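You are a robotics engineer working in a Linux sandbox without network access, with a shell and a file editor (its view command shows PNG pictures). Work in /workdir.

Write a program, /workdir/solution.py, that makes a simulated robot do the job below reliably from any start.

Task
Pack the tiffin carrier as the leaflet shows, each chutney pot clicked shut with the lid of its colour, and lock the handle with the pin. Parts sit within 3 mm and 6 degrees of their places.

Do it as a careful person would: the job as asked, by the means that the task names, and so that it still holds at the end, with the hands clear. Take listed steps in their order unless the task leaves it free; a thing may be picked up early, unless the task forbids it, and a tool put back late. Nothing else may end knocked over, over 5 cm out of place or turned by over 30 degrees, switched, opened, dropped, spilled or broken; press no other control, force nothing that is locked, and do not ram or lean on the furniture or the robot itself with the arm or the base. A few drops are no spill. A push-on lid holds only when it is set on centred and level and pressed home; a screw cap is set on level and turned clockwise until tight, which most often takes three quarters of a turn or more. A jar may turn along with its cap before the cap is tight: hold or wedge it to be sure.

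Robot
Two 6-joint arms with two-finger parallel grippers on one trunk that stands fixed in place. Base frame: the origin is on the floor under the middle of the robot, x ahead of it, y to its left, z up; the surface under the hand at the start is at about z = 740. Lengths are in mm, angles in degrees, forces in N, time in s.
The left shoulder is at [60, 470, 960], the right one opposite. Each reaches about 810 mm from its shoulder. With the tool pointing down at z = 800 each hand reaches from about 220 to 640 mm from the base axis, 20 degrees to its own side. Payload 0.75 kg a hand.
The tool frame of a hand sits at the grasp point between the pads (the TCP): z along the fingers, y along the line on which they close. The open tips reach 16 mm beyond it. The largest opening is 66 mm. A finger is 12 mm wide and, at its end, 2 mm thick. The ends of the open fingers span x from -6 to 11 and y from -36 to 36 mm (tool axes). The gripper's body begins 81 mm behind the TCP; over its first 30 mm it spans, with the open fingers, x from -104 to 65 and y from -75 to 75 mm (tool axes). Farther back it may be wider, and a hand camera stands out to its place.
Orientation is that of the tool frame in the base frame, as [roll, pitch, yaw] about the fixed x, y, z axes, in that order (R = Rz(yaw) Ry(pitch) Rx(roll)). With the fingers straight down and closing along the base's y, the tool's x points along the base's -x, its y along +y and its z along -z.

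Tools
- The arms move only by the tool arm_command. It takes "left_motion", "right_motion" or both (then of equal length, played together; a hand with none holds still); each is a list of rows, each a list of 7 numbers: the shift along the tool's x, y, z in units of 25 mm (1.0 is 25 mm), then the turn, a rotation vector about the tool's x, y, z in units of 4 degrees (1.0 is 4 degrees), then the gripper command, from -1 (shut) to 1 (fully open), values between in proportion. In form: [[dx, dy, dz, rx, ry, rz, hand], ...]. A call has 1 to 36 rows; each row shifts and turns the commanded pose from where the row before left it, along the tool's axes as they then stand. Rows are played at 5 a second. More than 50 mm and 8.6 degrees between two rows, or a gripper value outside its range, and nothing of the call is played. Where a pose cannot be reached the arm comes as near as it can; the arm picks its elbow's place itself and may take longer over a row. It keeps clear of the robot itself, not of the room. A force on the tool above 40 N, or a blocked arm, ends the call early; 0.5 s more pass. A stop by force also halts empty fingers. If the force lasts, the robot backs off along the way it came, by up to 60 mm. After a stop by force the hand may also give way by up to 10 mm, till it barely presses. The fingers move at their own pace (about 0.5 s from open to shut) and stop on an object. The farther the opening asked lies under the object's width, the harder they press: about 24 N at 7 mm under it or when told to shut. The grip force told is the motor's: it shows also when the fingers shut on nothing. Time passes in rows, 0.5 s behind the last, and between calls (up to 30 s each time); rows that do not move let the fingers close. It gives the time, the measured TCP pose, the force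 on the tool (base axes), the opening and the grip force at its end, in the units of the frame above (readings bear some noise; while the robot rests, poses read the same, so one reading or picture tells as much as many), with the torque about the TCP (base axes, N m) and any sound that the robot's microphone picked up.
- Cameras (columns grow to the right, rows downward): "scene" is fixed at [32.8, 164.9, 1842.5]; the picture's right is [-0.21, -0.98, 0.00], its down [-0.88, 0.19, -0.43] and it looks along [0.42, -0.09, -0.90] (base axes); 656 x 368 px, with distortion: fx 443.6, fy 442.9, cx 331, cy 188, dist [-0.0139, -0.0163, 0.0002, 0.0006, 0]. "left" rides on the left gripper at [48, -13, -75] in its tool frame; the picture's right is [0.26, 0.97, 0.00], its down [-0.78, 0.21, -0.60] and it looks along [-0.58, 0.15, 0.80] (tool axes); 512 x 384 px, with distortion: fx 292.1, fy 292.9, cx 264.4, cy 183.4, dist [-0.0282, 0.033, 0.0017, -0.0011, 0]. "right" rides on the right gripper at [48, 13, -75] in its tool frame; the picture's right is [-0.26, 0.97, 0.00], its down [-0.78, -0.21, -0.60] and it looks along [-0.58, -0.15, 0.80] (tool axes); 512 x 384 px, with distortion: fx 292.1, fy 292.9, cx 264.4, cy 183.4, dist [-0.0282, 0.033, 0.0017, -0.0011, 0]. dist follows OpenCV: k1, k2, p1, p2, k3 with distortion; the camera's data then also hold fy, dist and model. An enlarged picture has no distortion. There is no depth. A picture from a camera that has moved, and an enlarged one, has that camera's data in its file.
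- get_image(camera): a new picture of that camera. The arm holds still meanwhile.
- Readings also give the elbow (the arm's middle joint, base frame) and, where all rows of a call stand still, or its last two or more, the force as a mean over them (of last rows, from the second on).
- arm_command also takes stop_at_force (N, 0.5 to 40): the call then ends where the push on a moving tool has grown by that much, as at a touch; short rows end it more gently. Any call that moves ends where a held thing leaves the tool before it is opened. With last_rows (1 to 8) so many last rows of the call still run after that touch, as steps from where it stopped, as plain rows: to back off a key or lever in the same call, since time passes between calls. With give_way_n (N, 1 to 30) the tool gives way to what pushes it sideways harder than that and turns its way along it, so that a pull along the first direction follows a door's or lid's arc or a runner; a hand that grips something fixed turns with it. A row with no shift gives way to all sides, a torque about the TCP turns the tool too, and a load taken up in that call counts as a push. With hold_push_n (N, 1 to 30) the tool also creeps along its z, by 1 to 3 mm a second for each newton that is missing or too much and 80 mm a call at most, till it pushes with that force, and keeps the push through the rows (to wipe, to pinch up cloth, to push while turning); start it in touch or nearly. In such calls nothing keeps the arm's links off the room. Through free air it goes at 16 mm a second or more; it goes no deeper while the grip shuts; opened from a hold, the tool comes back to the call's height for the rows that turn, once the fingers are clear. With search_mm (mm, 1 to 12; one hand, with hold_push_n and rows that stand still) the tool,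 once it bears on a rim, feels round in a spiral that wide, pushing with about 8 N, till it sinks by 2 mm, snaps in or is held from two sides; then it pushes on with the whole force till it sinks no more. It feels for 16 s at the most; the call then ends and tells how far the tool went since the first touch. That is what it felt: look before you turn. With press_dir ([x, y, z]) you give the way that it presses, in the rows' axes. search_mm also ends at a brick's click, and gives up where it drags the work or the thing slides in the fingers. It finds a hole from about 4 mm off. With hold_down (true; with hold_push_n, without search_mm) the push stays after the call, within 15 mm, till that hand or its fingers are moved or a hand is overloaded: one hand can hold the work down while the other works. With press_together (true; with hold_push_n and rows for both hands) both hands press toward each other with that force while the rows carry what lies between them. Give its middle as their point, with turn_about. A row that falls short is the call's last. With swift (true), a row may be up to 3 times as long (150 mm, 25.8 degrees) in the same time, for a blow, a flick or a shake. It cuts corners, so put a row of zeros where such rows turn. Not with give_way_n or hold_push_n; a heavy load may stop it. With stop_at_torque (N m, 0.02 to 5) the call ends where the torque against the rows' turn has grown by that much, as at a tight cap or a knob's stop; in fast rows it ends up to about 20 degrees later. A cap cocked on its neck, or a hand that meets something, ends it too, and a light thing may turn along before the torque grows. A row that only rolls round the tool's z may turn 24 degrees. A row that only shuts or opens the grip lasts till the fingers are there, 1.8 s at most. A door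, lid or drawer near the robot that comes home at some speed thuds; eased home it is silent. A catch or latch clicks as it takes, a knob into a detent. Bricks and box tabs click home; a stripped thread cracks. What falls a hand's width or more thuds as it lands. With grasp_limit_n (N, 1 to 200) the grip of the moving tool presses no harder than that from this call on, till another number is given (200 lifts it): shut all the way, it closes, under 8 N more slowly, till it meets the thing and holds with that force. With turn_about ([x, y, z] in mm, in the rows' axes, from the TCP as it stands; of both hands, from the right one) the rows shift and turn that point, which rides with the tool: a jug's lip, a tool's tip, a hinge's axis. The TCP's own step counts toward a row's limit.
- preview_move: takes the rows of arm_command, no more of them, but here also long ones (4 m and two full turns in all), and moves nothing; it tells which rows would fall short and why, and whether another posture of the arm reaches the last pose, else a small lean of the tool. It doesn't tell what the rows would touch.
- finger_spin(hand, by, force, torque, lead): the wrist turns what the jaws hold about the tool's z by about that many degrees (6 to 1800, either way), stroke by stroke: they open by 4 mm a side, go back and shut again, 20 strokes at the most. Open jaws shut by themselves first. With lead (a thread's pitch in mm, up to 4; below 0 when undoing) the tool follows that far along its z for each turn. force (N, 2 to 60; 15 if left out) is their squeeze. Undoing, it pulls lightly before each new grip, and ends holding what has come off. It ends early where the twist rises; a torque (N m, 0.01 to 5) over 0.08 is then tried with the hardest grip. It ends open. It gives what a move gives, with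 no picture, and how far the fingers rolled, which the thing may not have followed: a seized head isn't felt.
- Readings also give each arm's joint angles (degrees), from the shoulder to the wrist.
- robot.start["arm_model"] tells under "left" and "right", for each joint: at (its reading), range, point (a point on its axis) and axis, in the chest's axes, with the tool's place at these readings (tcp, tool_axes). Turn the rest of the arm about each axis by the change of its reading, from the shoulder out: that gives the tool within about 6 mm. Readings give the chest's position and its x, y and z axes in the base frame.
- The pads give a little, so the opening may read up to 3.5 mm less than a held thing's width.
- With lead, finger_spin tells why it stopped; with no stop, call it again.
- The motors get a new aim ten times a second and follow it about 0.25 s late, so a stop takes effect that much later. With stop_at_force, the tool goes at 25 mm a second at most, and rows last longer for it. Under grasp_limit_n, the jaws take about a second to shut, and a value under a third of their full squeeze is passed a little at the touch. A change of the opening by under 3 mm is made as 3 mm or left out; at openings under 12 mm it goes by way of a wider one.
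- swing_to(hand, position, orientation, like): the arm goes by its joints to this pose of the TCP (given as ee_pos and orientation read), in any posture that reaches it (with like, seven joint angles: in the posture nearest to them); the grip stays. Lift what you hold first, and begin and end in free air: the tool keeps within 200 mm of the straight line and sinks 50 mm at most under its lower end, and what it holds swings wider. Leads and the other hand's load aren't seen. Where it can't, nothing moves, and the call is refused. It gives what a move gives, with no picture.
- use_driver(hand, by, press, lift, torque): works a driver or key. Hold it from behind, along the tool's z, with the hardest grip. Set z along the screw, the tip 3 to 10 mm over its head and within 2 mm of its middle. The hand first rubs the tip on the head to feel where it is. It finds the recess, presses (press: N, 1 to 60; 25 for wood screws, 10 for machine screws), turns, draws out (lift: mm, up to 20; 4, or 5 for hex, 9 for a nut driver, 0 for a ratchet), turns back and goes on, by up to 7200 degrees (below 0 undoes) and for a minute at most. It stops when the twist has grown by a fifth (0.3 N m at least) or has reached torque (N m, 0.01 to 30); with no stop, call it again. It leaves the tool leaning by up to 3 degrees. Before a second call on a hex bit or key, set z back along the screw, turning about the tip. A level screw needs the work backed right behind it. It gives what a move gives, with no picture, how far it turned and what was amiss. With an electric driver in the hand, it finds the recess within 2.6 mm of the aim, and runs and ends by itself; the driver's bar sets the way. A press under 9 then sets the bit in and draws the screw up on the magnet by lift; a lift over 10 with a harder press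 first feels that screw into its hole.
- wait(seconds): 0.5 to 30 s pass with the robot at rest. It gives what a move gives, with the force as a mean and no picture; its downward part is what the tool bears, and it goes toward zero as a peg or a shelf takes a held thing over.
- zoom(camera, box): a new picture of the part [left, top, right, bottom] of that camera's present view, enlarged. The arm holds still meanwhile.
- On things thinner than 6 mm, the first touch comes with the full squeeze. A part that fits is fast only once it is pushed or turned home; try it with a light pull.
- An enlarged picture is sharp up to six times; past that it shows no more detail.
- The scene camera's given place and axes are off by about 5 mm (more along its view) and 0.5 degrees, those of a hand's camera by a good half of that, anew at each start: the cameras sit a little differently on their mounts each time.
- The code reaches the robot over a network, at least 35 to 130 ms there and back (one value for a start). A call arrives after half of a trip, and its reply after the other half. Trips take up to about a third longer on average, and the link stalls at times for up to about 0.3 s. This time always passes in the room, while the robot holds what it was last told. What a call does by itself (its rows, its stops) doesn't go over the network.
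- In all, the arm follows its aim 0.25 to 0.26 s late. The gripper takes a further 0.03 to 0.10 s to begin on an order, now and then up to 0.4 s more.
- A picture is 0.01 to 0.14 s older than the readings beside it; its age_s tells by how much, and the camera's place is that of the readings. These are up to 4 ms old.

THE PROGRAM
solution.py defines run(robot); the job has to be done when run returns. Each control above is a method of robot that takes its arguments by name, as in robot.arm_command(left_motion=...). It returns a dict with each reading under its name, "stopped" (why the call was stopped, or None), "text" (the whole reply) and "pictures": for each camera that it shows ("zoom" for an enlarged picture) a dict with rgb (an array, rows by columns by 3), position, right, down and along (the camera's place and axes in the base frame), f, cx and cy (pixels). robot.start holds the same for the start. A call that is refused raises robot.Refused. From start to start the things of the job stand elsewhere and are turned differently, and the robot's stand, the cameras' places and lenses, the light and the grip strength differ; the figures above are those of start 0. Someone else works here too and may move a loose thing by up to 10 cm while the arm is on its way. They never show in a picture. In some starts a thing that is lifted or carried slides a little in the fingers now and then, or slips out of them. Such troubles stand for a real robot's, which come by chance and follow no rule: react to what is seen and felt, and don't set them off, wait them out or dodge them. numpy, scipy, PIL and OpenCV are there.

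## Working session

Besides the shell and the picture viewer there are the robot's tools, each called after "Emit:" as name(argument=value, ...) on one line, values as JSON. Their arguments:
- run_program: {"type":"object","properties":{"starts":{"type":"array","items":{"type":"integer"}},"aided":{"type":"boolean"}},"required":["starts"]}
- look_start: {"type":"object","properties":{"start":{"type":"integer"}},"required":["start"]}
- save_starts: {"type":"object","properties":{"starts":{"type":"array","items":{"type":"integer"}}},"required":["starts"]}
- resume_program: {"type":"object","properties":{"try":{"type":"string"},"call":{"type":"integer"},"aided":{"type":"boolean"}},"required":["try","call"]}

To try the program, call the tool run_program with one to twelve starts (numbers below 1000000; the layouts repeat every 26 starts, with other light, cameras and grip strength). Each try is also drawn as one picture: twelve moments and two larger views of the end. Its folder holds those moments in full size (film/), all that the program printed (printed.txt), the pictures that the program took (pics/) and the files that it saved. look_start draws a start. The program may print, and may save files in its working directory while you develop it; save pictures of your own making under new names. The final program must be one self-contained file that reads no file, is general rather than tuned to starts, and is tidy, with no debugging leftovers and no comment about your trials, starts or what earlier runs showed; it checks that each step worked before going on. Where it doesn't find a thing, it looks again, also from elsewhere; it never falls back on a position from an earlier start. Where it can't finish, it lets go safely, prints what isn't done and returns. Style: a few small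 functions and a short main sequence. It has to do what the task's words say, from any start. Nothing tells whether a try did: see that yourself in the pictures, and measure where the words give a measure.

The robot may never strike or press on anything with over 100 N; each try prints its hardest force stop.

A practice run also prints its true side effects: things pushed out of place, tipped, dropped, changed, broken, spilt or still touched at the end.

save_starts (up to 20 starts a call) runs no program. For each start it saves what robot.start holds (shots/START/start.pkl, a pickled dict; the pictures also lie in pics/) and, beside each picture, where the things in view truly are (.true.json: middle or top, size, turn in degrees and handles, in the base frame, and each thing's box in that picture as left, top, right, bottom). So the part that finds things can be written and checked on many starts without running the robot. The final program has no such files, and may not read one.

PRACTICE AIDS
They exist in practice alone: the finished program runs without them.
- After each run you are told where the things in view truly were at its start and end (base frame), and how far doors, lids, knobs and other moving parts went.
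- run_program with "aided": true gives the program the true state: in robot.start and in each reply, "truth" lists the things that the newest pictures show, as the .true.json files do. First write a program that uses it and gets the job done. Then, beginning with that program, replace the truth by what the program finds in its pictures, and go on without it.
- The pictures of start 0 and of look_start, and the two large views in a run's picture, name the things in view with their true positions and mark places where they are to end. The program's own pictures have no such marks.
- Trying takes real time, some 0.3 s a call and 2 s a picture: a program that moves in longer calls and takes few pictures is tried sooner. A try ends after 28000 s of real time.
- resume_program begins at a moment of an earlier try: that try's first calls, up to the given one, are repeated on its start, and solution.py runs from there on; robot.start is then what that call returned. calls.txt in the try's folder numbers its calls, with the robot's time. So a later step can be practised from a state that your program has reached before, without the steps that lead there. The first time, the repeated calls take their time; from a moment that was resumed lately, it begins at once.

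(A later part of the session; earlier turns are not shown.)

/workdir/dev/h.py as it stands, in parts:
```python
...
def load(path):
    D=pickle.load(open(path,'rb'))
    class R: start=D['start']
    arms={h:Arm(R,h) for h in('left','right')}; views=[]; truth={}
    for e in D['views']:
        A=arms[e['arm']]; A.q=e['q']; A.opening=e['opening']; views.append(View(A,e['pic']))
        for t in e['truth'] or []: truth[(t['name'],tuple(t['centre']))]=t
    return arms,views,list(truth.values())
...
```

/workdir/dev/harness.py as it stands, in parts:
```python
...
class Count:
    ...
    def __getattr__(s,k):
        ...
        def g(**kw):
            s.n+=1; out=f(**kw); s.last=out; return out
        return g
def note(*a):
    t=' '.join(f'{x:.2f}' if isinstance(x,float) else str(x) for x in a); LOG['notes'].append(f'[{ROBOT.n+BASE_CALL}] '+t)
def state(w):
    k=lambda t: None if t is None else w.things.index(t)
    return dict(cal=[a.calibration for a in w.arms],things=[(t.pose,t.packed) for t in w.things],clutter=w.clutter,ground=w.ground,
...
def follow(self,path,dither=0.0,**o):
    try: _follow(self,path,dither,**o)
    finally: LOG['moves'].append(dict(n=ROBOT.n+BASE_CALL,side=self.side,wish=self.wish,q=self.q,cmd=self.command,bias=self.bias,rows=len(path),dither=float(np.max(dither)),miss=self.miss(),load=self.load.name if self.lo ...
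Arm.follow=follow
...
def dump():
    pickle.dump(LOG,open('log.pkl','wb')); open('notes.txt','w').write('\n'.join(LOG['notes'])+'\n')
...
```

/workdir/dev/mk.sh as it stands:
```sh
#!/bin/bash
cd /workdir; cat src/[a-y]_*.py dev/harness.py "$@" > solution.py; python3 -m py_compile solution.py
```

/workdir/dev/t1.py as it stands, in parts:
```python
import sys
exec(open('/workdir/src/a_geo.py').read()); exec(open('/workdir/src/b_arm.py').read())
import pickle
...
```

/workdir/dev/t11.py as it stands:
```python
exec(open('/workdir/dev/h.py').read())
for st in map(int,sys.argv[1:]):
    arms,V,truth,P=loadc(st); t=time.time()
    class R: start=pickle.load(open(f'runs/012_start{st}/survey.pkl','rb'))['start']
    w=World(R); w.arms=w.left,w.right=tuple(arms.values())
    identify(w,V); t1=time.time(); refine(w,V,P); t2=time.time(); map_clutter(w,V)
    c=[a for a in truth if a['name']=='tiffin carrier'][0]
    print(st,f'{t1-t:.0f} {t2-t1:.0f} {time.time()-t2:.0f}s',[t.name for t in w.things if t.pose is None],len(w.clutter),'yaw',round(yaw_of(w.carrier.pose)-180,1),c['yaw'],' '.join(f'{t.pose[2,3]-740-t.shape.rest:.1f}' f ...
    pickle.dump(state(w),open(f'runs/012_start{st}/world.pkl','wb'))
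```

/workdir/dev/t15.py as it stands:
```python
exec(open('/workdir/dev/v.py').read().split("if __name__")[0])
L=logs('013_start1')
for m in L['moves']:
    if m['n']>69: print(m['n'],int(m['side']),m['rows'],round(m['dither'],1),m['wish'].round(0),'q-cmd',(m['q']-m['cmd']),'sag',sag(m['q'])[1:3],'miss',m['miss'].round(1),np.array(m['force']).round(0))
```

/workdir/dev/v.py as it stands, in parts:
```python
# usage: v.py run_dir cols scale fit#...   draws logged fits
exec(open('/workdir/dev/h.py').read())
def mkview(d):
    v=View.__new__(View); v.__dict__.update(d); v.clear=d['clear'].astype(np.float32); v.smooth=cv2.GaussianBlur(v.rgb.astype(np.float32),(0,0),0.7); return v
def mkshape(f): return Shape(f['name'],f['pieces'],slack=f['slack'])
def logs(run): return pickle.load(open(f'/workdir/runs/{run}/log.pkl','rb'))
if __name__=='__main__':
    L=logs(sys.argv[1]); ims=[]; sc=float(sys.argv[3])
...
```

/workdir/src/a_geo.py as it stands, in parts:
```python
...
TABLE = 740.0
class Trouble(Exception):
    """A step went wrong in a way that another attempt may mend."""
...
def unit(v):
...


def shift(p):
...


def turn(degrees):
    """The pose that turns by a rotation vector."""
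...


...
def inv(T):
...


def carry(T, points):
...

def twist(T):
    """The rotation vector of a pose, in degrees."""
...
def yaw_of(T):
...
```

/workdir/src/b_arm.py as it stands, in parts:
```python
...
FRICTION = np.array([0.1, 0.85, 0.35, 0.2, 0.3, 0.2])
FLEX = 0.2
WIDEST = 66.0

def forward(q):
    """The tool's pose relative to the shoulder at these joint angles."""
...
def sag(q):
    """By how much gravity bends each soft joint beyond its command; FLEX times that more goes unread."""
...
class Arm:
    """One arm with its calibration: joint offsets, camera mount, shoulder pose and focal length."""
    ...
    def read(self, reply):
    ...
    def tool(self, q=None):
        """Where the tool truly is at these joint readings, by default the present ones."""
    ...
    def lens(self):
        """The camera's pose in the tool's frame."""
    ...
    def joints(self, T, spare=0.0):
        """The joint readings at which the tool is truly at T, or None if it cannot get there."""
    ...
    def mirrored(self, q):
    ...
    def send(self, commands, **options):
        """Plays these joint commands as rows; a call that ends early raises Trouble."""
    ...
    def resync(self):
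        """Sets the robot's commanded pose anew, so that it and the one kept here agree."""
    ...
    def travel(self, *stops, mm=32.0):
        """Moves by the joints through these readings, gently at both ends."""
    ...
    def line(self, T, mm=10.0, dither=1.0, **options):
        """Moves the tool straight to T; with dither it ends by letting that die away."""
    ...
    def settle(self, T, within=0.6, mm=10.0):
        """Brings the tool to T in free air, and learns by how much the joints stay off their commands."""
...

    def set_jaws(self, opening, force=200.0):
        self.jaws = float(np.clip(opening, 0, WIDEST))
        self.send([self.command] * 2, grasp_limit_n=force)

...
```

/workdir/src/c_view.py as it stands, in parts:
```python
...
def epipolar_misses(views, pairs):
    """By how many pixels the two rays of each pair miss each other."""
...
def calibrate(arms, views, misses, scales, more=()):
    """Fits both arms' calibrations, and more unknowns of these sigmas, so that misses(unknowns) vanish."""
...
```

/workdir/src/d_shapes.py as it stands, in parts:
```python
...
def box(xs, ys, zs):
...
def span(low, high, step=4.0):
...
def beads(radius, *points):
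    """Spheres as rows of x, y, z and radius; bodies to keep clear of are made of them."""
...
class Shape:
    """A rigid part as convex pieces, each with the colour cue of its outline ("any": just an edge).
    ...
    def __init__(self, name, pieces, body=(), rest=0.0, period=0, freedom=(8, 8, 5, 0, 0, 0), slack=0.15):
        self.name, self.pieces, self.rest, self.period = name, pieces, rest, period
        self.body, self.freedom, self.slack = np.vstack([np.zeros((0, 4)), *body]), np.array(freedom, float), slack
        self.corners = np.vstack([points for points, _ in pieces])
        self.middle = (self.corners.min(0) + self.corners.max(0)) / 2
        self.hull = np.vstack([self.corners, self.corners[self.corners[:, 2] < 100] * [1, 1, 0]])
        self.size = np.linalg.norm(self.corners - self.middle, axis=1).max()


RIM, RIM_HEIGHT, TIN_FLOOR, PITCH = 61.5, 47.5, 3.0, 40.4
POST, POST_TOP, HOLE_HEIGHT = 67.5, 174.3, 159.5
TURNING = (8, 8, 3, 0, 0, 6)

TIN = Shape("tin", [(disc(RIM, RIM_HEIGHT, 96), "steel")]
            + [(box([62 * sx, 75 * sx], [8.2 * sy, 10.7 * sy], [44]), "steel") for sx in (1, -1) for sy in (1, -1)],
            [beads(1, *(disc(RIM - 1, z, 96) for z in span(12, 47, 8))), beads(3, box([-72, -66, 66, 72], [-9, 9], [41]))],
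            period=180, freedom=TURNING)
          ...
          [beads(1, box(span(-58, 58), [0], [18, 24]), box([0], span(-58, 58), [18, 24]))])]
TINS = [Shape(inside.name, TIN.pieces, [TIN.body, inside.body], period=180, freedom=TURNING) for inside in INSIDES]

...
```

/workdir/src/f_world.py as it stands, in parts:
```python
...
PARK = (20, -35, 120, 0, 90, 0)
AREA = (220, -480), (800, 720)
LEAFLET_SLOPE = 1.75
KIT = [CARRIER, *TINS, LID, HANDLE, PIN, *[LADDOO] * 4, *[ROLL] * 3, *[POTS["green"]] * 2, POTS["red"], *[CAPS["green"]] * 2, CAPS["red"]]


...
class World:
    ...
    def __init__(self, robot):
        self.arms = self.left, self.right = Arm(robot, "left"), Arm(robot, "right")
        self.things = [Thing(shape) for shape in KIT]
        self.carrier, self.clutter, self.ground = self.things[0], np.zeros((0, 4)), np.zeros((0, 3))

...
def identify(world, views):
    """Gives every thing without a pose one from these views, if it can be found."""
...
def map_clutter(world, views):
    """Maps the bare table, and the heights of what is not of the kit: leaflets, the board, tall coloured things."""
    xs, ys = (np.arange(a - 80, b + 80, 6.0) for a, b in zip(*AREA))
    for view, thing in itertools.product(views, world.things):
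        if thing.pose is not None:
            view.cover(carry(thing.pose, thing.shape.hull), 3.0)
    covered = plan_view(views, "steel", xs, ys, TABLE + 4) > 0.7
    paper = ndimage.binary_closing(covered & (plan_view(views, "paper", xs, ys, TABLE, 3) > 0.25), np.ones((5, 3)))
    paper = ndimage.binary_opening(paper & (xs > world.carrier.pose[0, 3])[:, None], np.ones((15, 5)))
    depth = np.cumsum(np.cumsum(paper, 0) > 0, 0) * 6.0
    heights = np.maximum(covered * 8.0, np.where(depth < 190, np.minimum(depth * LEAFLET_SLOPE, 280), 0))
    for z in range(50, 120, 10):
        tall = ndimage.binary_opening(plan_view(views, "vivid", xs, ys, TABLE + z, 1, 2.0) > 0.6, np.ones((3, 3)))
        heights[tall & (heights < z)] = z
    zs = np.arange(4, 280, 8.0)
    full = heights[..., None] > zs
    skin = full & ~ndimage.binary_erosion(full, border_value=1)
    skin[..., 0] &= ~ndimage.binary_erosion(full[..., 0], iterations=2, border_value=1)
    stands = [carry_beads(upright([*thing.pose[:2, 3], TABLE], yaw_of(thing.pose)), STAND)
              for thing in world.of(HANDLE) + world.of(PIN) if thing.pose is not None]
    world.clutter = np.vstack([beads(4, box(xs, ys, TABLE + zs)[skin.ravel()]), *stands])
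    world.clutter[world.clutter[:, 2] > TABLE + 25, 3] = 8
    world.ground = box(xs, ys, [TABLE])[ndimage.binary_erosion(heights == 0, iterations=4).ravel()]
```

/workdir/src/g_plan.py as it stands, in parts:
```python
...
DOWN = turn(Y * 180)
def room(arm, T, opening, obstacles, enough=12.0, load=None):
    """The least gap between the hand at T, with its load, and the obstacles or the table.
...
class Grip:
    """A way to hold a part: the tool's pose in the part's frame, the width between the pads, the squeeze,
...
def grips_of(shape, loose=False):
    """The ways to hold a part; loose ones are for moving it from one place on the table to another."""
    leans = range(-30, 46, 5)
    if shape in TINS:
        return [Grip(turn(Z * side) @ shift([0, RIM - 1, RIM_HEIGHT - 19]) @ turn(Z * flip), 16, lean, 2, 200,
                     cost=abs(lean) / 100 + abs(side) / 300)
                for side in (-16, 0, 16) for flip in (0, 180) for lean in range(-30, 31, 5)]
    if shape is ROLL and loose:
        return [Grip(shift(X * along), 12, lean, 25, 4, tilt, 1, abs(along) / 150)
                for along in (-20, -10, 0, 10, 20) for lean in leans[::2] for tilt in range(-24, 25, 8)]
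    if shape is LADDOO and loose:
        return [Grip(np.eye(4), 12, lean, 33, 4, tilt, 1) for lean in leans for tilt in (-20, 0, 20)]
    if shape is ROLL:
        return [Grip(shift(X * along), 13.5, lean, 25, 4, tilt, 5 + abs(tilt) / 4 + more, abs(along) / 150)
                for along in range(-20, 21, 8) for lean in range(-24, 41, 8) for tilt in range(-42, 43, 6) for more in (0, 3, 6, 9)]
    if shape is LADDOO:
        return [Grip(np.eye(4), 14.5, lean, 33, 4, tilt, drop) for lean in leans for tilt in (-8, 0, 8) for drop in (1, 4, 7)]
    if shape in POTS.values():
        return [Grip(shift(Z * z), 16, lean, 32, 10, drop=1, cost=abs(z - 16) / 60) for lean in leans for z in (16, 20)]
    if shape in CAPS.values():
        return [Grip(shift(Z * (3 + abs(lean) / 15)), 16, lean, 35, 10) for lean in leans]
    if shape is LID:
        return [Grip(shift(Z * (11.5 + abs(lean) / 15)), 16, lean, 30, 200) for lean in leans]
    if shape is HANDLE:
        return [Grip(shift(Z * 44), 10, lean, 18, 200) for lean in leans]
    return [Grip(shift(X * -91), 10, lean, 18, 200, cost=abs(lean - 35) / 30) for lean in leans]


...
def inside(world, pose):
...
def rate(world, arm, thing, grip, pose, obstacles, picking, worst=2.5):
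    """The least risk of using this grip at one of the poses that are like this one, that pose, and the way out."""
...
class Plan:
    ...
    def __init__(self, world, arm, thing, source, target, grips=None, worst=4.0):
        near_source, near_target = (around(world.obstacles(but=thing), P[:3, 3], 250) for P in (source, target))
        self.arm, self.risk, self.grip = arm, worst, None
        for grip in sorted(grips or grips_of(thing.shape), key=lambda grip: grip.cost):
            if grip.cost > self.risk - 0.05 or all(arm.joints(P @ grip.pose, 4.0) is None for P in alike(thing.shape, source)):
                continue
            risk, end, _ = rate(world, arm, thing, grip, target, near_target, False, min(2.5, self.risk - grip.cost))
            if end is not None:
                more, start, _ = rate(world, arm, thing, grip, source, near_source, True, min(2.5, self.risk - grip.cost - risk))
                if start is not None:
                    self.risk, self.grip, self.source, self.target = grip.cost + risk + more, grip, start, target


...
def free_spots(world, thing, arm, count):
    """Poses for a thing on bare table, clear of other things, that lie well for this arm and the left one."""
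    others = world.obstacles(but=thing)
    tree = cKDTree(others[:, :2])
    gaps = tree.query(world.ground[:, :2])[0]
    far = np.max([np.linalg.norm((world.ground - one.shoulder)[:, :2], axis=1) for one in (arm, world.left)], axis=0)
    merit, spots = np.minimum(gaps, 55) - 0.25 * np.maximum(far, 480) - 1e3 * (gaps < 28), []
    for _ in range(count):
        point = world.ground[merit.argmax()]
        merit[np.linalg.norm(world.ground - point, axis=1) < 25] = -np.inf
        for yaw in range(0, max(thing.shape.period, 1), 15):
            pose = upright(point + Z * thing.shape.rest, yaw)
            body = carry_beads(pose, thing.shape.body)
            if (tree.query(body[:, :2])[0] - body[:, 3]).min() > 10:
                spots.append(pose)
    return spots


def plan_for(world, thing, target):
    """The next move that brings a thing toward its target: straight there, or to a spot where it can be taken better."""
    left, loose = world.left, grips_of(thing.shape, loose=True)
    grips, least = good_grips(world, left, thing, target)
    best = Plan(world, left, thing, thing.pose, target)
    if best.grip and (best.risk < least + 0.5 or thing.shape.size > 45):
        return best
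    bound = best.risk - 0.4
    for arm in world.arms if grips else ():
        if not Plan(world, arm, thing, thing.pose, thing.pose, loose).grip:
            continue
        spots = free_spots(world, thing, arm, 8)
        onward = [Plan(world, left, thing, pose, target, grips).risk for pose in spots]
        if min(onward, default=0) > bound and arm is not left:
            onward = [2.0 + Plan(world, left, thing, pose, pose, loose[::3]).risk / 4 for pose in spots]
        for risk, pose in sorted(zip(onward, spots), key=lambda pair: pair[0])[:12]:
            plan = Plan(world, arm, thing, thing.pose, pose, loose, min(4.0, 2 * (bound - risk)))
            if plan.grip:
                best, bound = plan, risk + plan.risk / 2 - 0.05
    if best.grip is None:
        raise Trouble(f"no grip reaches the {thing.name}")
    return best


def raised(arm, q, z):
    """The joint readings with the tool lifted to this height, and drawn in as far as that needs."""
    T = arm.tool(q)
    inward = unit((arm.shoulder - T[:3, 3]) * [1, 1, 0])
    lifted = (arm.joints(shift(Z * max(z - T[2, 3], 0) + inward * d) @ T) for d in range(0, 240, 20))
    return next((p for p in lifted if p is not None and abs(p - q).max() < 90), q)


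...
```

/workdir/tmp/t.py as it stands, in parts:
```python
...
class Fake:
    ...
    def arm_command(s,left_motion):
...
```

```bash
cd /workdir && cat > dev/t17.py <<'E'
exec(open('/workdir/dev/v.py').read().split("if __name__")[0])
def jac(q):
    T=forward(q); J=[]
    for i in range(6):
        d=np.zeros(6); d[i]=1e-3; S=forward(q+d); J.append(np.r_[(S-T)[:3,3]/1e3,np.radians(twist(S@inv(T)))]/np.radians(1e-3))
    return np.array(J).T
M=[m for r in sys.argv[1:] for m in logs(r)['moves'] if not m['load']]
A=[];b=[]
for m in M:
    q=m['q']; Ji=np.linalg.inv(jac(q).T); e=q-m['cmd']
    a,bb,c,d=np.radians([q[1],q[1]+q[2],q[3],q[4]])
    el=np.sin(a+np.radians(11.2)); fo=np.sin(bb); ha=np.sin(bb)*np.cos(d)+np.cos(bb)*np.cos(c)*np.sin(d)
    cols=[np.eye(6)[i]*e[i] for i in range(6)]+[-np.eye(6)[1]*el,-(np.eye(6)[1]+np.eye(6)[2])*fo,-np.eye(6)[1]*ha,-np.eye(6)[2]*ha,-np.eye(6)[4]*ha]
    A.append((Ji@np.array(cols).T)[:3]); b.append(m['force'])
A=np.vstack(A); b=np.concatenate(b); x=np.linalg.lstsq(A,b,rcond=None)[0]; print(len(M),x,np.std(A@x-b),np.std(b)); print(np.sqrt(np.diag(np.linalg.inv(A.T@A)))*np.std(A@x-b))
E
OMP_NUM_THREADS=1 python3 dev/t17.py 013_start1; OMP_NUM_THREADS=1 python3 dev/t17.py 013_start8;  OMP_NUM_THREADS=1 python3 dev/t15.py | sed 's/  */ /g' | tail -11;  (OMP_NUM_THREADS=1 python3 dev/t11.py 0 1 2 4 > tmp/o1 & OMP_NUM_THREADS=1 python3 dev/t11.py 5 8 10 11 > tmp/o2; wait; cat tmp/o1 tmp/o2)
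```

```text
91 [ 0.06  1.14  0.66  4.69  0.42  0.02  1.05  0.05 -2.39 -2.62 -1.6 ] 2.7164341275557855 4.684210815615334
[0.21 0.06 0.12 0.68 0.3  0.19 0.15 0.11 1.01 0.85 0.92]
39 [ 0.5   1.82  0.89  1.15 -0.37 -0.53  1.77  0.5  -0.25 -1.3  -0.64] 1.8713630731974777 4.4442573925135065
[0.6  0.11 0.11 0.91 0.34 0.33 0.31 0.11 0.77 0.66 0.68]
209 1 13 1.3 [-78. 51. 65. 34. 71. -31.] q-cmd [-1.13 -2. 0.46 -1.86 0.98 -0.32] sag [1.25 0.41] miss [ 5.4 3.1 -9.9] [-2. 2. 3.]
210 1 13 1.3 [-78. 51. 65. 34. 71. -31.] q-cmd [-1.52 -2.3 0.48 -2.41 1.19 -0.57] sag [1.25 0.41] miss [ 5.6 3.4 -9.6] [ 0. -3. 3.]
211 1 13 1.3 [-78. 51. 65. 34. 71. -31.] q-cmd [-1.94 -2.07 0.41 -2.25 1.05 0.03] sag [1.25 0.41] miss [ 3.9 4.9 -8.9] [-1. 0. 4.]
212 1 13 1.3 [-78. 51. 65. 34. 71. -31.] q-cmd [-2.24 -2.1 0.41 -2.32 0.99 0.17] sag [1.25 0.41] miss [ 3.3 4.3 -8.8] [-1. -6. 4.]
213 1 14 1.3 [-77. 53. 65. 35. 69. -31.] q-cmd [-3.56 -3.71 0.34 -2.68 1.22 2.42] sag [1.25 0.41] miss [ 11.8 11.9 -24. ] [-6. 6. 18.]
214 1 13 1.3 [-77. 53. 65. 35. 69. -31.] q-cmd [-3.85 -3.74 0.39 -2.8 1.19 3.46] sag [1.25 0.41] miss [ 11.3 12. -23.8] [-7. 4. 20.]
215 1 13 1.3 [-77. 53. 65. 35. 69. -31.] q-cmd [-3.78 -3.72 0.39 -2.83 1.19 3.41] sag [1.25 0.41] miss [ 10.7 11.8 -23.7] [-7. 6. 20.]
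216 1 13 1.3 [-77. 53. 65. 35. 69. -31.] q-cmd [-3.78 -3.73 0.46 -2.8 1.26 2.84] sag [1.25 0.41] miss [ 10.7 11.3 -23.6] [-6. 7. 21.]
217 1 13 1.3 [-77. 53. 65. 35. 69. -31.] q-cmd [-3.75 -3.63 0.29 -2.75 1.24 3.04] sag [1.25 0.41] miss [ 10.1 12.4 -23.8] [-8. 11. 20.]
218 1 13 1.3 [-77. 53. 65. 35. 69. -31.] q-cmd [-3.73 -3.72 0.35 -2.77 1.14 2.58] sag [1.25 0.41] miss [ 10.1 11.9 -23.7] [-9. 13. 19.]
221 1 17 1.3 [-78. 51. 65. 34. 68. -29.] q-cmd [ 0.05 1.3 0.34 -0.28 0.13 0.19] sag [1.25 0.41] miss [ 0.2 -0. -0.5] [-0. 2. 1.]
0 16 7 1s [] 16320 yaw -90.0 -90.0 -0.0 -0.1 -0.1 -0.3 0.4 0.6 1.0 9.1 8.8 9.8 2.1 9.6 0.9 2.4 -0.6 1.0 0.3 0.7 0.1 0.8
1 15 8 1s [] 15849 yaw -92.1 -91.0 0.1 -0.3 -0.2 0.0 0.2 0.9 0.6 9.6 1.8 9.6 2.2 9.9 1.6 10.9 -0.4 -1.1 0.2 -0.0 -0.2 0.6
2 15 7 1s [] 16758 yaw -92.4 -93.0 -0.0 0.3 -0.3 0.1 -0.1 0.2 0.0 0.9 8.9 8.5 0.8 9.6 1.7 6.5 -0.4 -0.3 -0.2 0.2 0.2 0.6
4 14 7 1s [] 15857 yaw -85.6 -87.0 0.2 0.1 -0.1 -0.1 -0.0 0.4 0.6 10.6 2.6 10.3 10.2 10.4 2.5 1.9 0.8 0.7 1.8 0.5 1.2 0.7
5 16 8 1s [] 16278 yaw -95.1 -95.0 0.2 -0.4 -0.1 -0.3 0.5 0.5 0.9 2.1 1.1 9.1 1.7 5.8 10.6 1.2 0.2 0.8 -0.1 0.5 0.1 2.1
8 15 9 1s [] 15358 yaw -93.8 -94.0 0.1 -0.3 0.3 -0.2 0.0 0.4 0.5 8.5 8.4 -0.5 0.3 9.1 8.9 -0.8 -0.5 -0.7 -1.6 -0.4 0.5 -0.9Traceback (most recent call last):
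  File "/workdir/dev/t11.py", line 8, in <module>
    print(st,f'{t1-t:.0f} {t2-t1:.0f} {time.time()-t2:.0f}s',[t.name for t in w.things if t.pose is None],len(w.clutter),'yaw',round(yaw_of(w.carrier.pose)-180,1),c['yaw'],' '.join(f'{t.pose[2,3]-740-t.shape.rest:.1f}' for t in w.things))
                                                                                                                                                                            ~~~~~~~~^^^^^^^^^^^^^^^^^^^^^^^^^^^^^^^^^^^^^^^^^^^^^^^^^^^^^^^^^
  File "/workdir/dev/t11.py", line 8, in <genexpr>
    print(st,f'{t1-t:.0f} {t2-t1:.0f} {time.time()-t2:.0f}s',[t.name for t in w.things if t.pose is None],len(w.clutter),'yaw',round(yaw_of(w.carrier.pose)-180,1),c['yaw'],' '.join(f'{t.pose[2,3]-740-t.shape.rest:.1f}' for t in w.things))
                                                                                                                                                                                        ~~~~~~^^^^^
TypeError: 'NoneType' object is not subscriptable
```

```bash
cd /workdir && python3 - <<'E'
p='dev/t11.py'; s=open(p).read()
s=s.replace("    identify(w,V); t1","    calibrate(w.arms,V,lambda _: epipolar_misses(V,P),[3,2,1,.7,.5,.5]); identify(w,V); t1").replace("for t in w.things))","for t in w.things if t.pose is not None))")
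open(p,'w').write(s)
p='dev/harness.py'; s=open(p).read()
s=s.replace("force=self.reply[self.name+'_contact_force'])","force=self.reply[self.name+'_contact_force'],torque=self.reply[self.name+'_wrist_torque'])")
s=s.replace("s.n+=1; out=f(**kw); s.last=out; return out","""s.n+=1; out=f(**kw)
            if 'time_s' in out and 'left_ee_pos' in out: s.last=out
            for l in out['text'].split('\\n'):
                if any(a in l.lower() for a in ('sound','click','thud','micro')): note('  SOUND',l[:150],[k for k in out if 'sound' in k])
            return out""")
open(p,'w').write(s)
E
cat > dev/e2.py <<'E'
def jac(q):
    T=forward(q); J=[]
    for i in range(6):
        d=np.zeros(6); d[i]=1e-3; S=forward(q+d); J.append(np.r_[(S-T)[:3,3]/1e3,np.radians(twist(S@inv(T)))]/np.radians(1e-3))
    return np.array(J).T
def experiment(w,tag):
    a=w.left; w.right.resync(); a.resync(); w.right.travel(w.right.mirrored(PARK)); a.jaws=0
    K=np.array([1,2,1.5,.4,.4,.15]); R=[]
    def rec(tag):
        r=ROBOT.wait(seconds=0.6); a.read(r); R.append(dict(tag=tag,q=a.q,cmd=a.command,F=np.r_[r['left_contact_force'],r['left_wrist_torque']]))
    T=shift([362,16,800])@DOWN@turn(Z*40)
    a.travel(raised(a,a.joints(T),1000),a.joints(T)); a.settle(T,1); rec('free')
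    a.line(shift(Z*-52)@T,5); rec('touch'); q0=a.q.copy(); base=q0-sag(q0)
    def go(extra,tag):
        a.send(list(np.linspace(a.command,base+extra,6)[1:])); rec(tag)
    for f in (4,8,12,16): go(jac(q0).T@np.r_[0,0,-f,0,0,0]/K,f'F{f}')
    e=jac(q0).T@np.r_[0,0,-16,0,0,0]/K
    for i in range(6):
        for s in (1,-1): go(e+np.eye(6)[i]*s*[2,1.5,2,2,2,4][i],f'j{i}{s}')
    go(0*e,'off'); a.wish=q0; a.line(T,10); a.settle(T,1); rec('free')
    a.line(shift(Z*-48)@T,5)
    for f in (10,20):
        a.read(ROBOT.arm_command(left_motion=[[0,0,0,0,0,0,-1]]*20,hold_push_n=f)); print(a.reply['text'][:700] if f==20 else ''); print(f,a.q-q0,a.reply['left_contact_force'])
    a.command=a.q-sag(a.q); a.wish=a.q.copy(); a.line(T,10)
    pickle.dump(R,open('press.pkl','wb'))
    for r in R: print(r['tag'],r['q']-q0,r['cmd']-r['q']+sag(r['q']),r['F'][:3],np.round(jac(r['q']).T@-r['F'],2).tolist())
E
dev/mk.sh dev/e2.py
```

```text
(no output)
```

Emit:
run_program(starts=[1], aided=true)

```text
start 1: the program ran to its end; ended at 42 s after 18 calls; force stops 1, the hardest at 40 N; side effects: none; picture: runs/014_start1/film.png
truly, at the start (base frame, mm): tiffin carrier middle [511.0, 193.0, 827.0], turned -91.0 degrees; ribbed tin middle [360.0, 360.0, 764.0], turned -90.0 degrees; three well tin middle [321.0, 533.0, 764.0], turned -87.0 degrees; quartered tin middle [502.0, 552.0, 764.0], turned 45.0 degrees; cheela roll middle [468.0, -18.0, 753.0], turned 96.0 degrees; cheela roll middle [478.0, -97.0, 761.0], turned 22.0 degrees; cheela roll middle [316.0, -201.0, 761.0], turned -162.0 degrees; laddoo middle [393.0, -281.0, 756.0], turned 45.0 degrees; laddoo middle [410.0, -210.0, 764.0], turned -90.0 degrees; laddoo middle [505.0, -210.0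, 764.0], turned -90.0 degrees; laddoo middle [406.0, 20.0, 756.0], turned -180.0 degrees; green chutney pot middle [305.0, 29.0, 753.0], turned 36.0 degrees; red chutney pot middle [579.0, -97.0, 753.0], turned 2.0 degrees; green chutney pot middle [388.0, -33.0, 753.0], turned -89.0 degrees; tiffin lid middle [511.0, 349.0, 749.0], turned -87.0 degrees; carrying handle middle [371.0, 154.0, 786.0], turned -101.0 degrees
truly, at the end (base frame, mm): tiffin carrier middle [511.0, 193.0, 827.0], turned -91.0 degrees; ribbed tin middle [360.0, 360.0, 764.0], turned -90.0 degrees; three well tin middle [321.0, 533.0, 764.0], turned -87.0 degrees; quartered tin middle [502.0, 552.0, 764.0], turned 45.0 degrees; cheela roll middle [468.0, -18.0, 753.0], turned 96.0 degrees; cheela roll middle [478.0, -97.0, 761.0], turned 22.0 degrees; laddoo middle [505.0, -210.0, 764.0], turned -90.0 degrees; laddoo middle [406.0, 20.0, 756.0], turned -180.0 degrees; green chutney pot middle [305.0, 29.0, 753.0], turned 36.0 degrees; red chutney pot middle [579.0, -97.0, 753.0], turned 2.0 degrees; green chutney pot middle [388.0, -33.0, 753.0], turned -89.0 degrees; tiffin lid middle [511.0, 349.0, 749.0], turned -87.0 degrees; carrying handle middle [371.0, 154.0, 786.0], turned -101.0 degrees; tiffin pin middle [323.0, 163.0, 763.0], turned -11.0 degrees; green pot lid middle [546.0, -9.0, 745.0], turned -111.0 degrees; red pot lid middle [473.0, 61.0, 745.0], turned 131.0 degrees
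EXC ^^^^^^^^^^^^^^^^^^^^^^^^^^^^^^^^^^^
  File "solution.py", line 1203, in go
    a.send(list(np.linspace(a.command,base+extra,6)[1:])); rec(tag)
    ~~~~~~^^^^^^^^^^^^^^^^^^^^^^^^^^^^^^^^^^^^^^^^^^^^^^^
  File "solution.py", line 193, in send
    raise Trouble(f"the {self.name} arm stopped: {why}")
<run_path>.Trouble: the left arm stopped: stopped in row 5 (left hand): the force on the tool passed its limit at 40 N (the readings are from after the stop); the commanded pose is now the measured one

calls 18 real 24 cpu 0
```

```bash
cd /workdir && (OMP_NUM_THREADS=1 python3 dev/t11.py 0 1 2 4 > tmp/o1 & OMP_NUM_THREADS=1 python3 dev/t11.py 5 8 10 11 > tmp/o2; wait; cat tmp/o1 tmp/o2)
```

```text
0 16 7 1s [] 16394 yaw -89.9 -90.0 0.1 -0.1 -0.1 -0.3 0.4 0.7 0.7 8.8 9.5 1.8 8.6 0.8 9.4 1.9 -0.2 0.7 0.4 0.5 0.4 0.6
1 14 7 1s [] 15847 yaw -92.1 -91.0 0.2 -0.3 -0.1 -0.1 0.3 1.1 0.8 9.4 9.4 2.4 2.0 10.5 10.7 1.7 -0.1 0.3 0.6 -0.0 0.4 1.1
2 15 7 1s [] 16780 yaw -92.4 -93.0 0.1 0.3 -0.3 -0.3 0.1 0.2 0.3 0.7 8.5 0.5 8.2 9.4 1.6 6.2 0.1 0.2 0.2 -0.1 0.5 0.2
4 14 6 1s [] 15878 yaw -85.5 -87.0 0.2 0.1 -0.1 -0.2 0.1 0.5 0.4 10.2 10.4 2.4 10.1 10.3 2.4 2.2 0.8 0.8 1.7 1.4 0.9 1.0
5 15 7 1s [] 16259 yaw -95.1 -95.0 0.2 -0.3 -0.1 -0.3 0.6 0.7 1.1 1.9 1.1 9.4 1.7 10.6 6.3 1.7 1.1 1.0 0.2 0.8 0.6 2.2
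8 15 8 1s [] 15713 yaw -93.8 -94.0 0.2 -0.3 0.3 -0.2 0.1 0.6 0.5 9.3 0.3 8.7 1.2 9.5 9.4 -0.4 1.0 -0.1 -0.5 -0.0 0.7 -0.0
10 15 7 1s [] 15015 yaw -91.2 -91.0 0.3 -0.3 -0.0 -0.1 0.1 1.2 0.8 9.4 0.6 8.9 1.4 9.7 1.4 1.4 0.4 0.7 0.9 0.7 0.7 1.5
11 15 6 1s [] 15290 yaw -91.4 -92.0 0.2 -0.2 0.2 -0.3 0.2 0.7 0.4 1.0 1.6 0.9 8.4 9.2 9.6 9.7 -0.4 -0.5 -0.7 1.1 0.1 0.2
```

```bash
cd /workdir && python3 - <<'E'
p='dev/e2.py'; s=open(p).read()
s=s.replace("F=np.r_[r['left_contact_force'],r['left_wrist_torque']]))","F=np.r_[r['left_contact_force'],r['left_wrist_torque']])); r=R[-1]; print(r['tag'],np.round(r['q']-R[0]['q'],2).tolist(),np.round(r['cmd']-r['q']+sag(r['q']),2).tolist(),r['F'][:3],np.round(jac(r['q']).T@-r['F'],2).tolist()); pickle.dump(R,open('press.pkl','wb'))")
s=s.replace("(4,8,12,16)","(2,4,6,8)").replace("-16,0,0,0]","-6,0,0,0]").replace("[2,1.5,2,2,2,4]","[1,1,1,1,1,3]")
s=s[:s.index("    pickle.dump(R,open('press.pkl','wb'))\n    for")]
open(p,'w').write(s)
E
dev/mk.sh dev/e2.py; cat runs/014_start1/calls.txt | tail -8
```

```text
11 32.5 s arm_command
12 33.7 s wait
13 35.3 s arm_command
14 36.5 s wait
15 38.2 s arm_command
16 39.4 s wait
17 41.4 s arm_command
18 42.3 s swing_to
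```

Emit:
run_program(starts=[1], aided=true)

```text
start 1: the program ran to its end; ended at 141 s after 59 calls; force stops 0; side effects: none; picture: runs/015_start1/film.png
truly, at the start (base frame, mm): tiffin carrier middle [511.0, 193.0, 827.0], turned -91.0 degrees; ribbed tin middle [360.0, 360.0, 764.0], turned -90.0 degrees; three well tin middle [321.0, 533.0, 764.0], turned -87.0 degrees; quartered tin middle [502.0, 552.0, 764.0], turned 45.0 degrees; cheela roll middle [468.0, -18.0, 753.0], turned 96.0 degrees; cheela roll middle [478.0, -97.0, 761.0], turned 22.0 degrees; cheela roll middle [316.0, -201.0, 761.0], turned -162.0 degrees; laddoo middle [393.0, -281.0, 756.0], turned 45.0 degrees; laddoo middle [410.0, -210.0, 764.0], turned -90.0 degrees; laddoo middle [505.0, -210.0, 764.0], turned -90.0 degrees; laddoo middle [406.0, 20.0, 756.0], turned -180.0 degrees; green chutney pot middle [305.0, 29.0, 753.0], turned 36.0 degrees; red chutney pot middle [579.0, -97.0, 753.0], turned 2.0 degrees; green chutney pot middle [388.0, -33.0, 753.0], turned -89.0 degrees; tiffin lid middle [511.0, 349.0, 749.0], turned -87.0 degrees; carrying handle middle [371.0, 154.0, 786.0], turned -101.0 degrees
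truly, at the end (base frame, mm): tiffin carrier middle [511.0, 193.0, 827.0], turned -91.0 degrees; ribbed tin middle [360.0, 360.0, 764.0], turned -90.0 degrees; three well tin middle [321.0, 533.0, 764.0], turned -87.0 degrees; quartered tin middle [502.0, 552.0, 764.0], turned 45.0 degrees; cheela roll middle [468.0, -18.0, 753.0], turned 96.0 degrees; cheela roll middle [478.0, -97.0, 761.0], turned 22.0 degrees; laddoo middle [406.0, 20.0, 756.0], turned -180.0 degrees; green chutney pot middle [305.0, 29.0, 753.0], turned 36.0 degrees; red chutney pot middle [579.0, -97.0, 753.0], turned 2.0 degrees; green chutney pot middle [388.0, -33.0, 753.0], turned -89.0 degrees; tiffin lid middle [511.0, 349.0, 749.0], turned -87.0 degrees; carrying handle middle [371.0, 154.0, 786.0], turned -101.0 degrees; tiffin pin middle [323.0, 163.0, 763.0], turned -11.0 degrees; green pot lid middle [546.0, -9.0, 745.0], turned -111.0 degrees; red pot lid middle [473.0, 61.0, 745.0], turned 131.0 degrees; green pot lid middle [544.0, 69.0, 745.0], turned 176.0 degrees
01, -0.0]
j11 [-0.06, 4.32, 1.11, 0.01, -6.56, 0.14] [-0.0, 2.88, 0.59, -0.08, 0.59, -0.06] [ 3.4 -4.2 20.6] [-0.23, 12.09, 7.1, -0.12, 0.86, -0.05]
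j1-1 [-0.05, 4.41, 0.94, -0.08, -6.2, 0.19] [-0.01, 0.79, 0.76, 0.01, 0.22, -0.12] [ 1.7 -2.5  4. ] [-0.05, 3.11, 2.4, 0.07, 0.92, 0.03]
j21 [-0.03, 4.1, 1.55, -0.1, -6.82, 0.23] [-0.04, 2.1, 1.14, 0.03, 0.84, -0.16] [ 2.3 -3.3 11.6] [-0.08, 7.51, 4.84, -0.04, 1.2, 0.03]
j2-1 [-0.08, 4.44, 0.87, 0.03, -6.14, 0.12] [0.01, 1.76, -0.17, -0.1, 0.16, -0.04] [-4.6  7.4 11.9] [-0.16, 4.87, 0.44, -0.03, -1.57, 0.02]
j31 [-0.24, 4.35, 1.05, 0.53, -6.31, -0.08] [0.17, 1.85, 0.64, 0.4, 0.33, 0.15] [ 4.9 -7.5 13.3] [-0.06, 8.81, 6.3, 0.13, 1.53, 0.09]
j3-1 [0.29, 4.36, 1.03, -1.0, -6.28, 0.16] [-0.36, 1.84, 0.66, -0.07, 0.31, -0.08] [ 4.1 -3.6 12.4] [-0.71, 7.72, 4.98, -0.3, 0.95, -0.07]
j41 [-0.07, 4.37, 0.98, -0.0, -6.07, 0.04] [-0.0, 1.83, 0.72, -0.07, 1.1, 0.03] [ 5.  -6.8  7.7] [-0.21, 6.28, 5.25, -0.13, 2.04, -0.02]
j4-1 [-0.09, 4.4, 0.95, 0.08, -5.95, -0.12] [0.02, 1.8, 0.75, -0.15, -1.02, 0.2] [ 1.3 -0.7 17.6] [-0.34, 9.5, 4.8, -0.07, -0.09, -0.04]
j51 [-0.14, 4.25, 1.24, 0.1, -6.28, 2.33] [0.07, 1.95, 0.46, -0.17, 0.31, 0.75] [-2.4  3.3 13.3] [0.06, 6.54, 2.33, 0.11, -0.68, 0.04]
j5-1 [-0.02, 4.26, 1.21, -0.07, -6.24, -2.47] [-0.05, 1.94, 0.49, -0.0, 0.26, -0.45] [-1.8  4.7 11.9] [-0.52, 5.64, 1.7, -0.24, -0.81, -0.08]
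off [-0.06, 4.3, 0.65, 0.04, -5.77, -0.57] [-0.01, 0.26, -0.04, -0.12, -0.25, 0.64] [-4.4  6.4  0.7] [0.01, -0.99, -2.2, 0.1, -1.35, 0.06]
free [0.11, -0.28, 0.02, 0.15, -0.22, -0.14] [0.02, 0.18, -0.11, -0.06, -0.17, 0.08] [-2.2  3.  -1.2] [0.1, -1.03, -1.28, -0.04, -0.54, -0.01]

10 [ 0.1  0.1 -0.1  0.4  0.1  0. ] [-4.3, 6.8, 12.1]
time_s: 136.1
left_ee_pos: [364.6, 13.3, 755.7]
left_orientation: [-180.0, 0.9, 139.7]
left_contact_force: [-12.4, 19.6, 20.6]
left_mean force: [-11.72, 18.17, 20.93]
left_wrist_torque: [0.18, 0.16, -0.01]
left_opening: 0.0
left_finger_force: 25.7
left_joint angles: [56.4, 53.9, 0.0, 62.5, -0.2, 62.8, 16.1]
left_elbow: [214.0, 239.0, 1089.0]
right_ee_pos: [240.8, -535.2, 1067.8]
right_orientation: [-180.0, 5.5, 160.2]
right_contact_force: [1.0, 0.4, 0.7]
right_mean force: [0.01, 0.01, 0.05]
right_wrist_torque: [-0.01, 0.0, -0.05]
right_opening: 66.0
right_finger_force: 0.0
right_joint angles: [-19.8, -35.5, 0.0, 120.2, 0.0, 89.9, -0.1]
right_elbow: [-58.0, -427.0, 1239.0]
left joints allow a
20 [ 0.1  0.1 -0.3  0.5  0.2 -0.1] [-12.4, 19.6, 20.6]
calls 59 real 79 cpu 1
```

```bash
cd /workdir && head -12 runs/015_start1/printed.txt; python3 - <<'E'
exec(open('/workdir/dev/t17.py').read().split("M=[m")[0])
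R=pickle.load(open('runs/015_start1/press.pkl','rb'))
e=np.array([r['cmd']-r['q']+sag(r['q']) for r in R]); t=np.array([jac(r['q']).T@-r['F'] for r in R])
for i in range(6):
    p=np.polyfit(e[:,i],t[:,i],1); print(i,p,np.std(t[:,i]-np.polyval(p,e[:,i])))
print(jac(R[2]['q']).T@np.r_[0,0,-1,0,0,0])
E
```

```text
free [0.0, 0.0, 0.0, 0.0, 0.0, 0.0] [0.04, 0.23, -0.19, -0.03, -0.08, -0.11] [ 0.5 -2.6  0.1] [0.54, 0.23, 0.57, 0.14, 0.27, 0.02]
touch [-0.07, 4.56, 0.61, -0.08, -6.02, 0.08] [0.11, 0.81, -0.28, 0.06, 0.02, -0.25] [-4.8  6.3  3.1] [0.29, 0.32, -1.56, 0.06, -1.33, -0.0]
F2 [-0.07, 4.48, 0.79, -0.05, -6.22, 0.06] [0.0, 0.63, 0.18, -0.03, 0.21, 0.02] [ 5.4 -7.3  4.6] [-0.23, 4.08, 3.98, -0.1, 1.53, -0.03]
F4 [-0.04, 4.36, 1.02, -0.12, -6.45, 0.13] [-0.03, 1.29, 0.32, 0.05, 0.46, -0.05] [ 4.  -5.2  6.9] [-0.25, 4.88, 3.82, -0.1, 1.09, 0.0]
F6 [-0.07, 4.3, 1.13, 0.02, -6.58, 0.03] [0.0, 1.9, 0.57, -0.09, 0.6, 0.05] [ 5.2 -8.7 13. ] [0.23, 8.91, 6.64, 0.16, 1.79, 0.03]
F8 [-0.09, 4.4, 0.92, 0.1, -6.33, -0.12] [0.02, 2.35, 1.14, -0.16, 0.37, 0.2] [-1.   1.9 16.4] [-0.12, 8.82, 4.01, -0.03, -0.1, 0.0]
j01 [0.05, 4.41, 0.91, -0.37, -6.36, 0.14] [0.88, 1.79, 0.79, 0.3, 0.38, -0.06] [-0.2 -2.6 10.9] [0.91, 6.56, 3.81, 0.31, 0.61, -0.03]
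j0-1 [-0.08, 4.27, 1.19, 0.02, -6.61, -0.07] [-0.99, 1.92, 0.51, -0.09, 0.63, 0.15] [ 1.1  2.6 10.8] [-1.29, 5.85, 2.66, -0.41, -0.01, -0.0]
j11 [-0.06, 4.32, 1.11, 0.01, -6.56, 0.14] [-0.0, 2.88, 0.59, -0.08, 0.59, -0.06] [ 3.4 -4.2 20.6] [-0.23, 12.09, 7.1, -0.12, 0.86, -0.05]
j1-1 [-0.05, 4.41, 0.94, -0.08, -6.2, 0.19] [-0.01, 0.79, 0.76, 0.01, 0.22, -0.12] [ 1.7 -2.5  4. ] [-0.05, 3.11, 2.4, 0.07, 0.92, 0.03]
j21 [-0.03, 4.1, 1.55, -0.1, -6.82, 0.23] [-0.04, 2.1, 1.14, 0.03, 0.84, -0.16] [ 2.3 -3.3 11.6] [-0.08, 7.51, 4.84, -0.04, 1.2, 0.03]
j2-1 [-0.08, 4.44, 0.87, 0.03, -6.14, 0.12] [0.01, 1.76, -0.17, -0.1, 0.16, -0.04] [-4.6  7.4 11.9] [-0.16, 4.87, 0.44, -0.03, -1.57, 0.02]
0 [ 1.24 -0.1 ] 0.21244788192384742
1 [ 4.43 -1.18] 1.368546070740451
2 [4.75 0.91] 1.7893136465504857
3 [ 0.47 -0.02] 0.15324877688326585
4 [ 1.33 -0.03] 0.9085520422098511
5 [ 0.08 -0.  ] 0.03575522001775047
[0.   0.55 0.27 0.   0.   0.  ]
```

```bash
cd /workdir && python3 - <<'E'
p='src/b_arm.py'; s=open(p).read()
s=s.replace('''FLEX = 0.2
''','''STIFFNESS = np.array([1.2, 4.3, 3.5, 0.45, 1.0, 0.1])
FLEX = 0.2
''')
s=s.replace('''    def set_jaws(self''','''    def press(self, newtons):
        """Pushes straight down on what the tool touches, eases off again, and tells whether it clicked."""
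        levers = np.array([(forward(self.q + step) - forward(self.q))[2, 3] for step in np.eye(6)]) / np.radians(1000)
        rest = self.q - sag(self.q) + self.bias
        self.send([rest - k * newtons * levers / STIFFNESS for k in (0.1, 0.2, 0.4, 0.6, 0.8, 0.9, 1, 1, 1, 0.6, 0.3, 0)])
        self.wish = self.q.copy()
        return "click" in self.reply["text"]

    def set_jaws(self''')
open(p,'w').write(s)

p='src/d_shapes.py'; s=open(p).read()
s=s.replace("RIM, RIM_HEIGHT, TIN_FLOOR, PITCH = 61.5, 47.5, 3.0, 40.4","RIM, RIM_HEIGHT, TIN_FLOOR, SEAT, PITCH = 61.5, 47.5, 4.0, 6.0, 40.0")
s=s.replace('''        self.size = np.linalg.norm(self.corners - self.middle, axis=1).max()
''','''        self.size = np.linalg.norm(self.corners - self.middle, axis=1).max()

    def posed(self, T):
        """The pieces, moved or stretched by T."""
        return [(carry(T, points), cue) for points, cue in self.pieces]
''')
s=s.replace('''TINS = [Shape(inside.name, TIN.pieces, [''','''TINS = [Shape(inside.name, TIN.pieces + inside.pieces, [''')
open(p,'w').write(s)

p='src/f_world.py'; s=open(p).read()
s=s.replace('''LEAFLET_SLOPE = 1.75
''','''LEAFLET_SLOPE = 1.75
PLATFORM = beads(10, box(span(130, 208, 13), span(-640, 640, 13), [826]))
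''')
s=s.replace('''        self.arms = self.left, self.right = Arm(robot, "left"), Arm(robot, "right")
''','''        self.arms = self.packer, self.helper = Arm(robot, "left"), Arm(robot, "right")
''')
s=s.replace("self.things[0], np.zeros((0, 4)), np.zeros((0, 3))","self.things[0], PLATFORM, np.zeros((0, 3))")
s=s.replace("[skin.ravel()]), *stands])\n    world.clutter[world.clutter[:, 2] > TABLE + 25, 3] = 8","[skin.ravel()]), *stands, PLATFORM])\n    world.clutter[world.clutter[:, 2] > TABLE + 25, 3] = 9")
s=s.replace("    world.ground = box(xs, ys, [TABLE])[ndimage.binary_erosion(heights == 0, iterations=4).ravel()]","    world.ground = box(xs, ys, [TABLE])[ndimage.binary_erosion(heights == 0, iterations=4).ravel()]")
open(p,'w').write(s)

p='src/g_plan.py'; s=open(p).read()
s=s.replace("world.left","world.packer").replace("    left, loose = world.packer","    packer, loose = world.packer").replace("(world, left,","(world, packer,").replace("arm is not left","arm is not packer").replace("this arm and the left one","this arm and the packing one")
s=s.replace("25, 4, tilt","25, 3, tilt").replace("33, 4, tilt","33, 3, tilt")
s=s.replace('''    return [Grip(shift(X * -91), 10, lean, 18, 200, cost=abs(lean - 35) / 30) for lean in leans]''',
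'''    return [Grip(shift(X * -91) @ turn(Z * flip), 10, lean, 18, 200, tilt, cost=0.3 * (flip > 0))
            for flip in (0, 180) for lean in range(-50, 51, 5) for tilt in range(-40, 41, 10)]''')
s=s.replace('''                risk, end, _ = rate(world, arm, thing, grip, target, near_target, False, min(2.5, self.risk - grip.cost))''','''XXX''')
s=s.replace('''                more, start, _ = rate(world''','''                more, start, way = rate(world''')
s=s.replace('''                    self.risk, self.grip, self.source, self.target = grip.cost + risk + more, grip, start, target''','''                    self.risk, self.grip, self.source, self.way, self.target = grip.cost + risk + more, grip, start, way, target''')
s=s.replace('''def raised(arm''','''def vantage(world, arm, point, distance, slant=Z):
    """Joint readings, near the present ones, from which the open hand sees this point from about that side."""
    ray, now, options = arm.lens()[:3, :3] @ unit([0, -0.22, 1]), arm.tool(arm.wish), []
    for yaw, *lean in itertools.product(range(-180, 180, 30), range(-60, 61, 15), range(-60, 61, 15)):
        R = turn([*lean, 0]) @ turn(Z * (yaw + yaw_of(now))) @ turn(X * 180)
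        T = shift(point - carry(R, arm.lens()[:3, 3] + distance * ray)) @ R
        q = arm.joints(T, 3.0)
        if q is not None:
            options.append((100 * np.linalg.norm(carry(R, ray) + unit(slant)) + 0.1 * np.linalg.norm(q - arm.wish), q))
    obstacles = world.obstacles()
    for _, q in sorted(options, key=lambda pair: pair[0])[:60]:
        if room(arm, arm.tool(q), WIDEST, obstacles, 24.0) > 22:
            return q
    if distance > 400:
        raise Trouble(f"the {arm.name} hand finds no place to look from")
    return vantage(world, arm, point, distance + 30, slant)


def raised(arm''')
open(p,'w').write(s)
E
grep -n "left\b\|XXX" src/g_plan.py; git init -q . 2>/dev/null; git --version; cat > .gitignore <<'E'
runs
shots
tmp
start0
pics
__pycache__
E
git add -A >/dev/null 2>&1; git -c user.email=a@b -c user.name=me commit -qm wip 2>&1 | tail -1
```

```text
bash: line 285: git: command not foundbash: git: command not found
```

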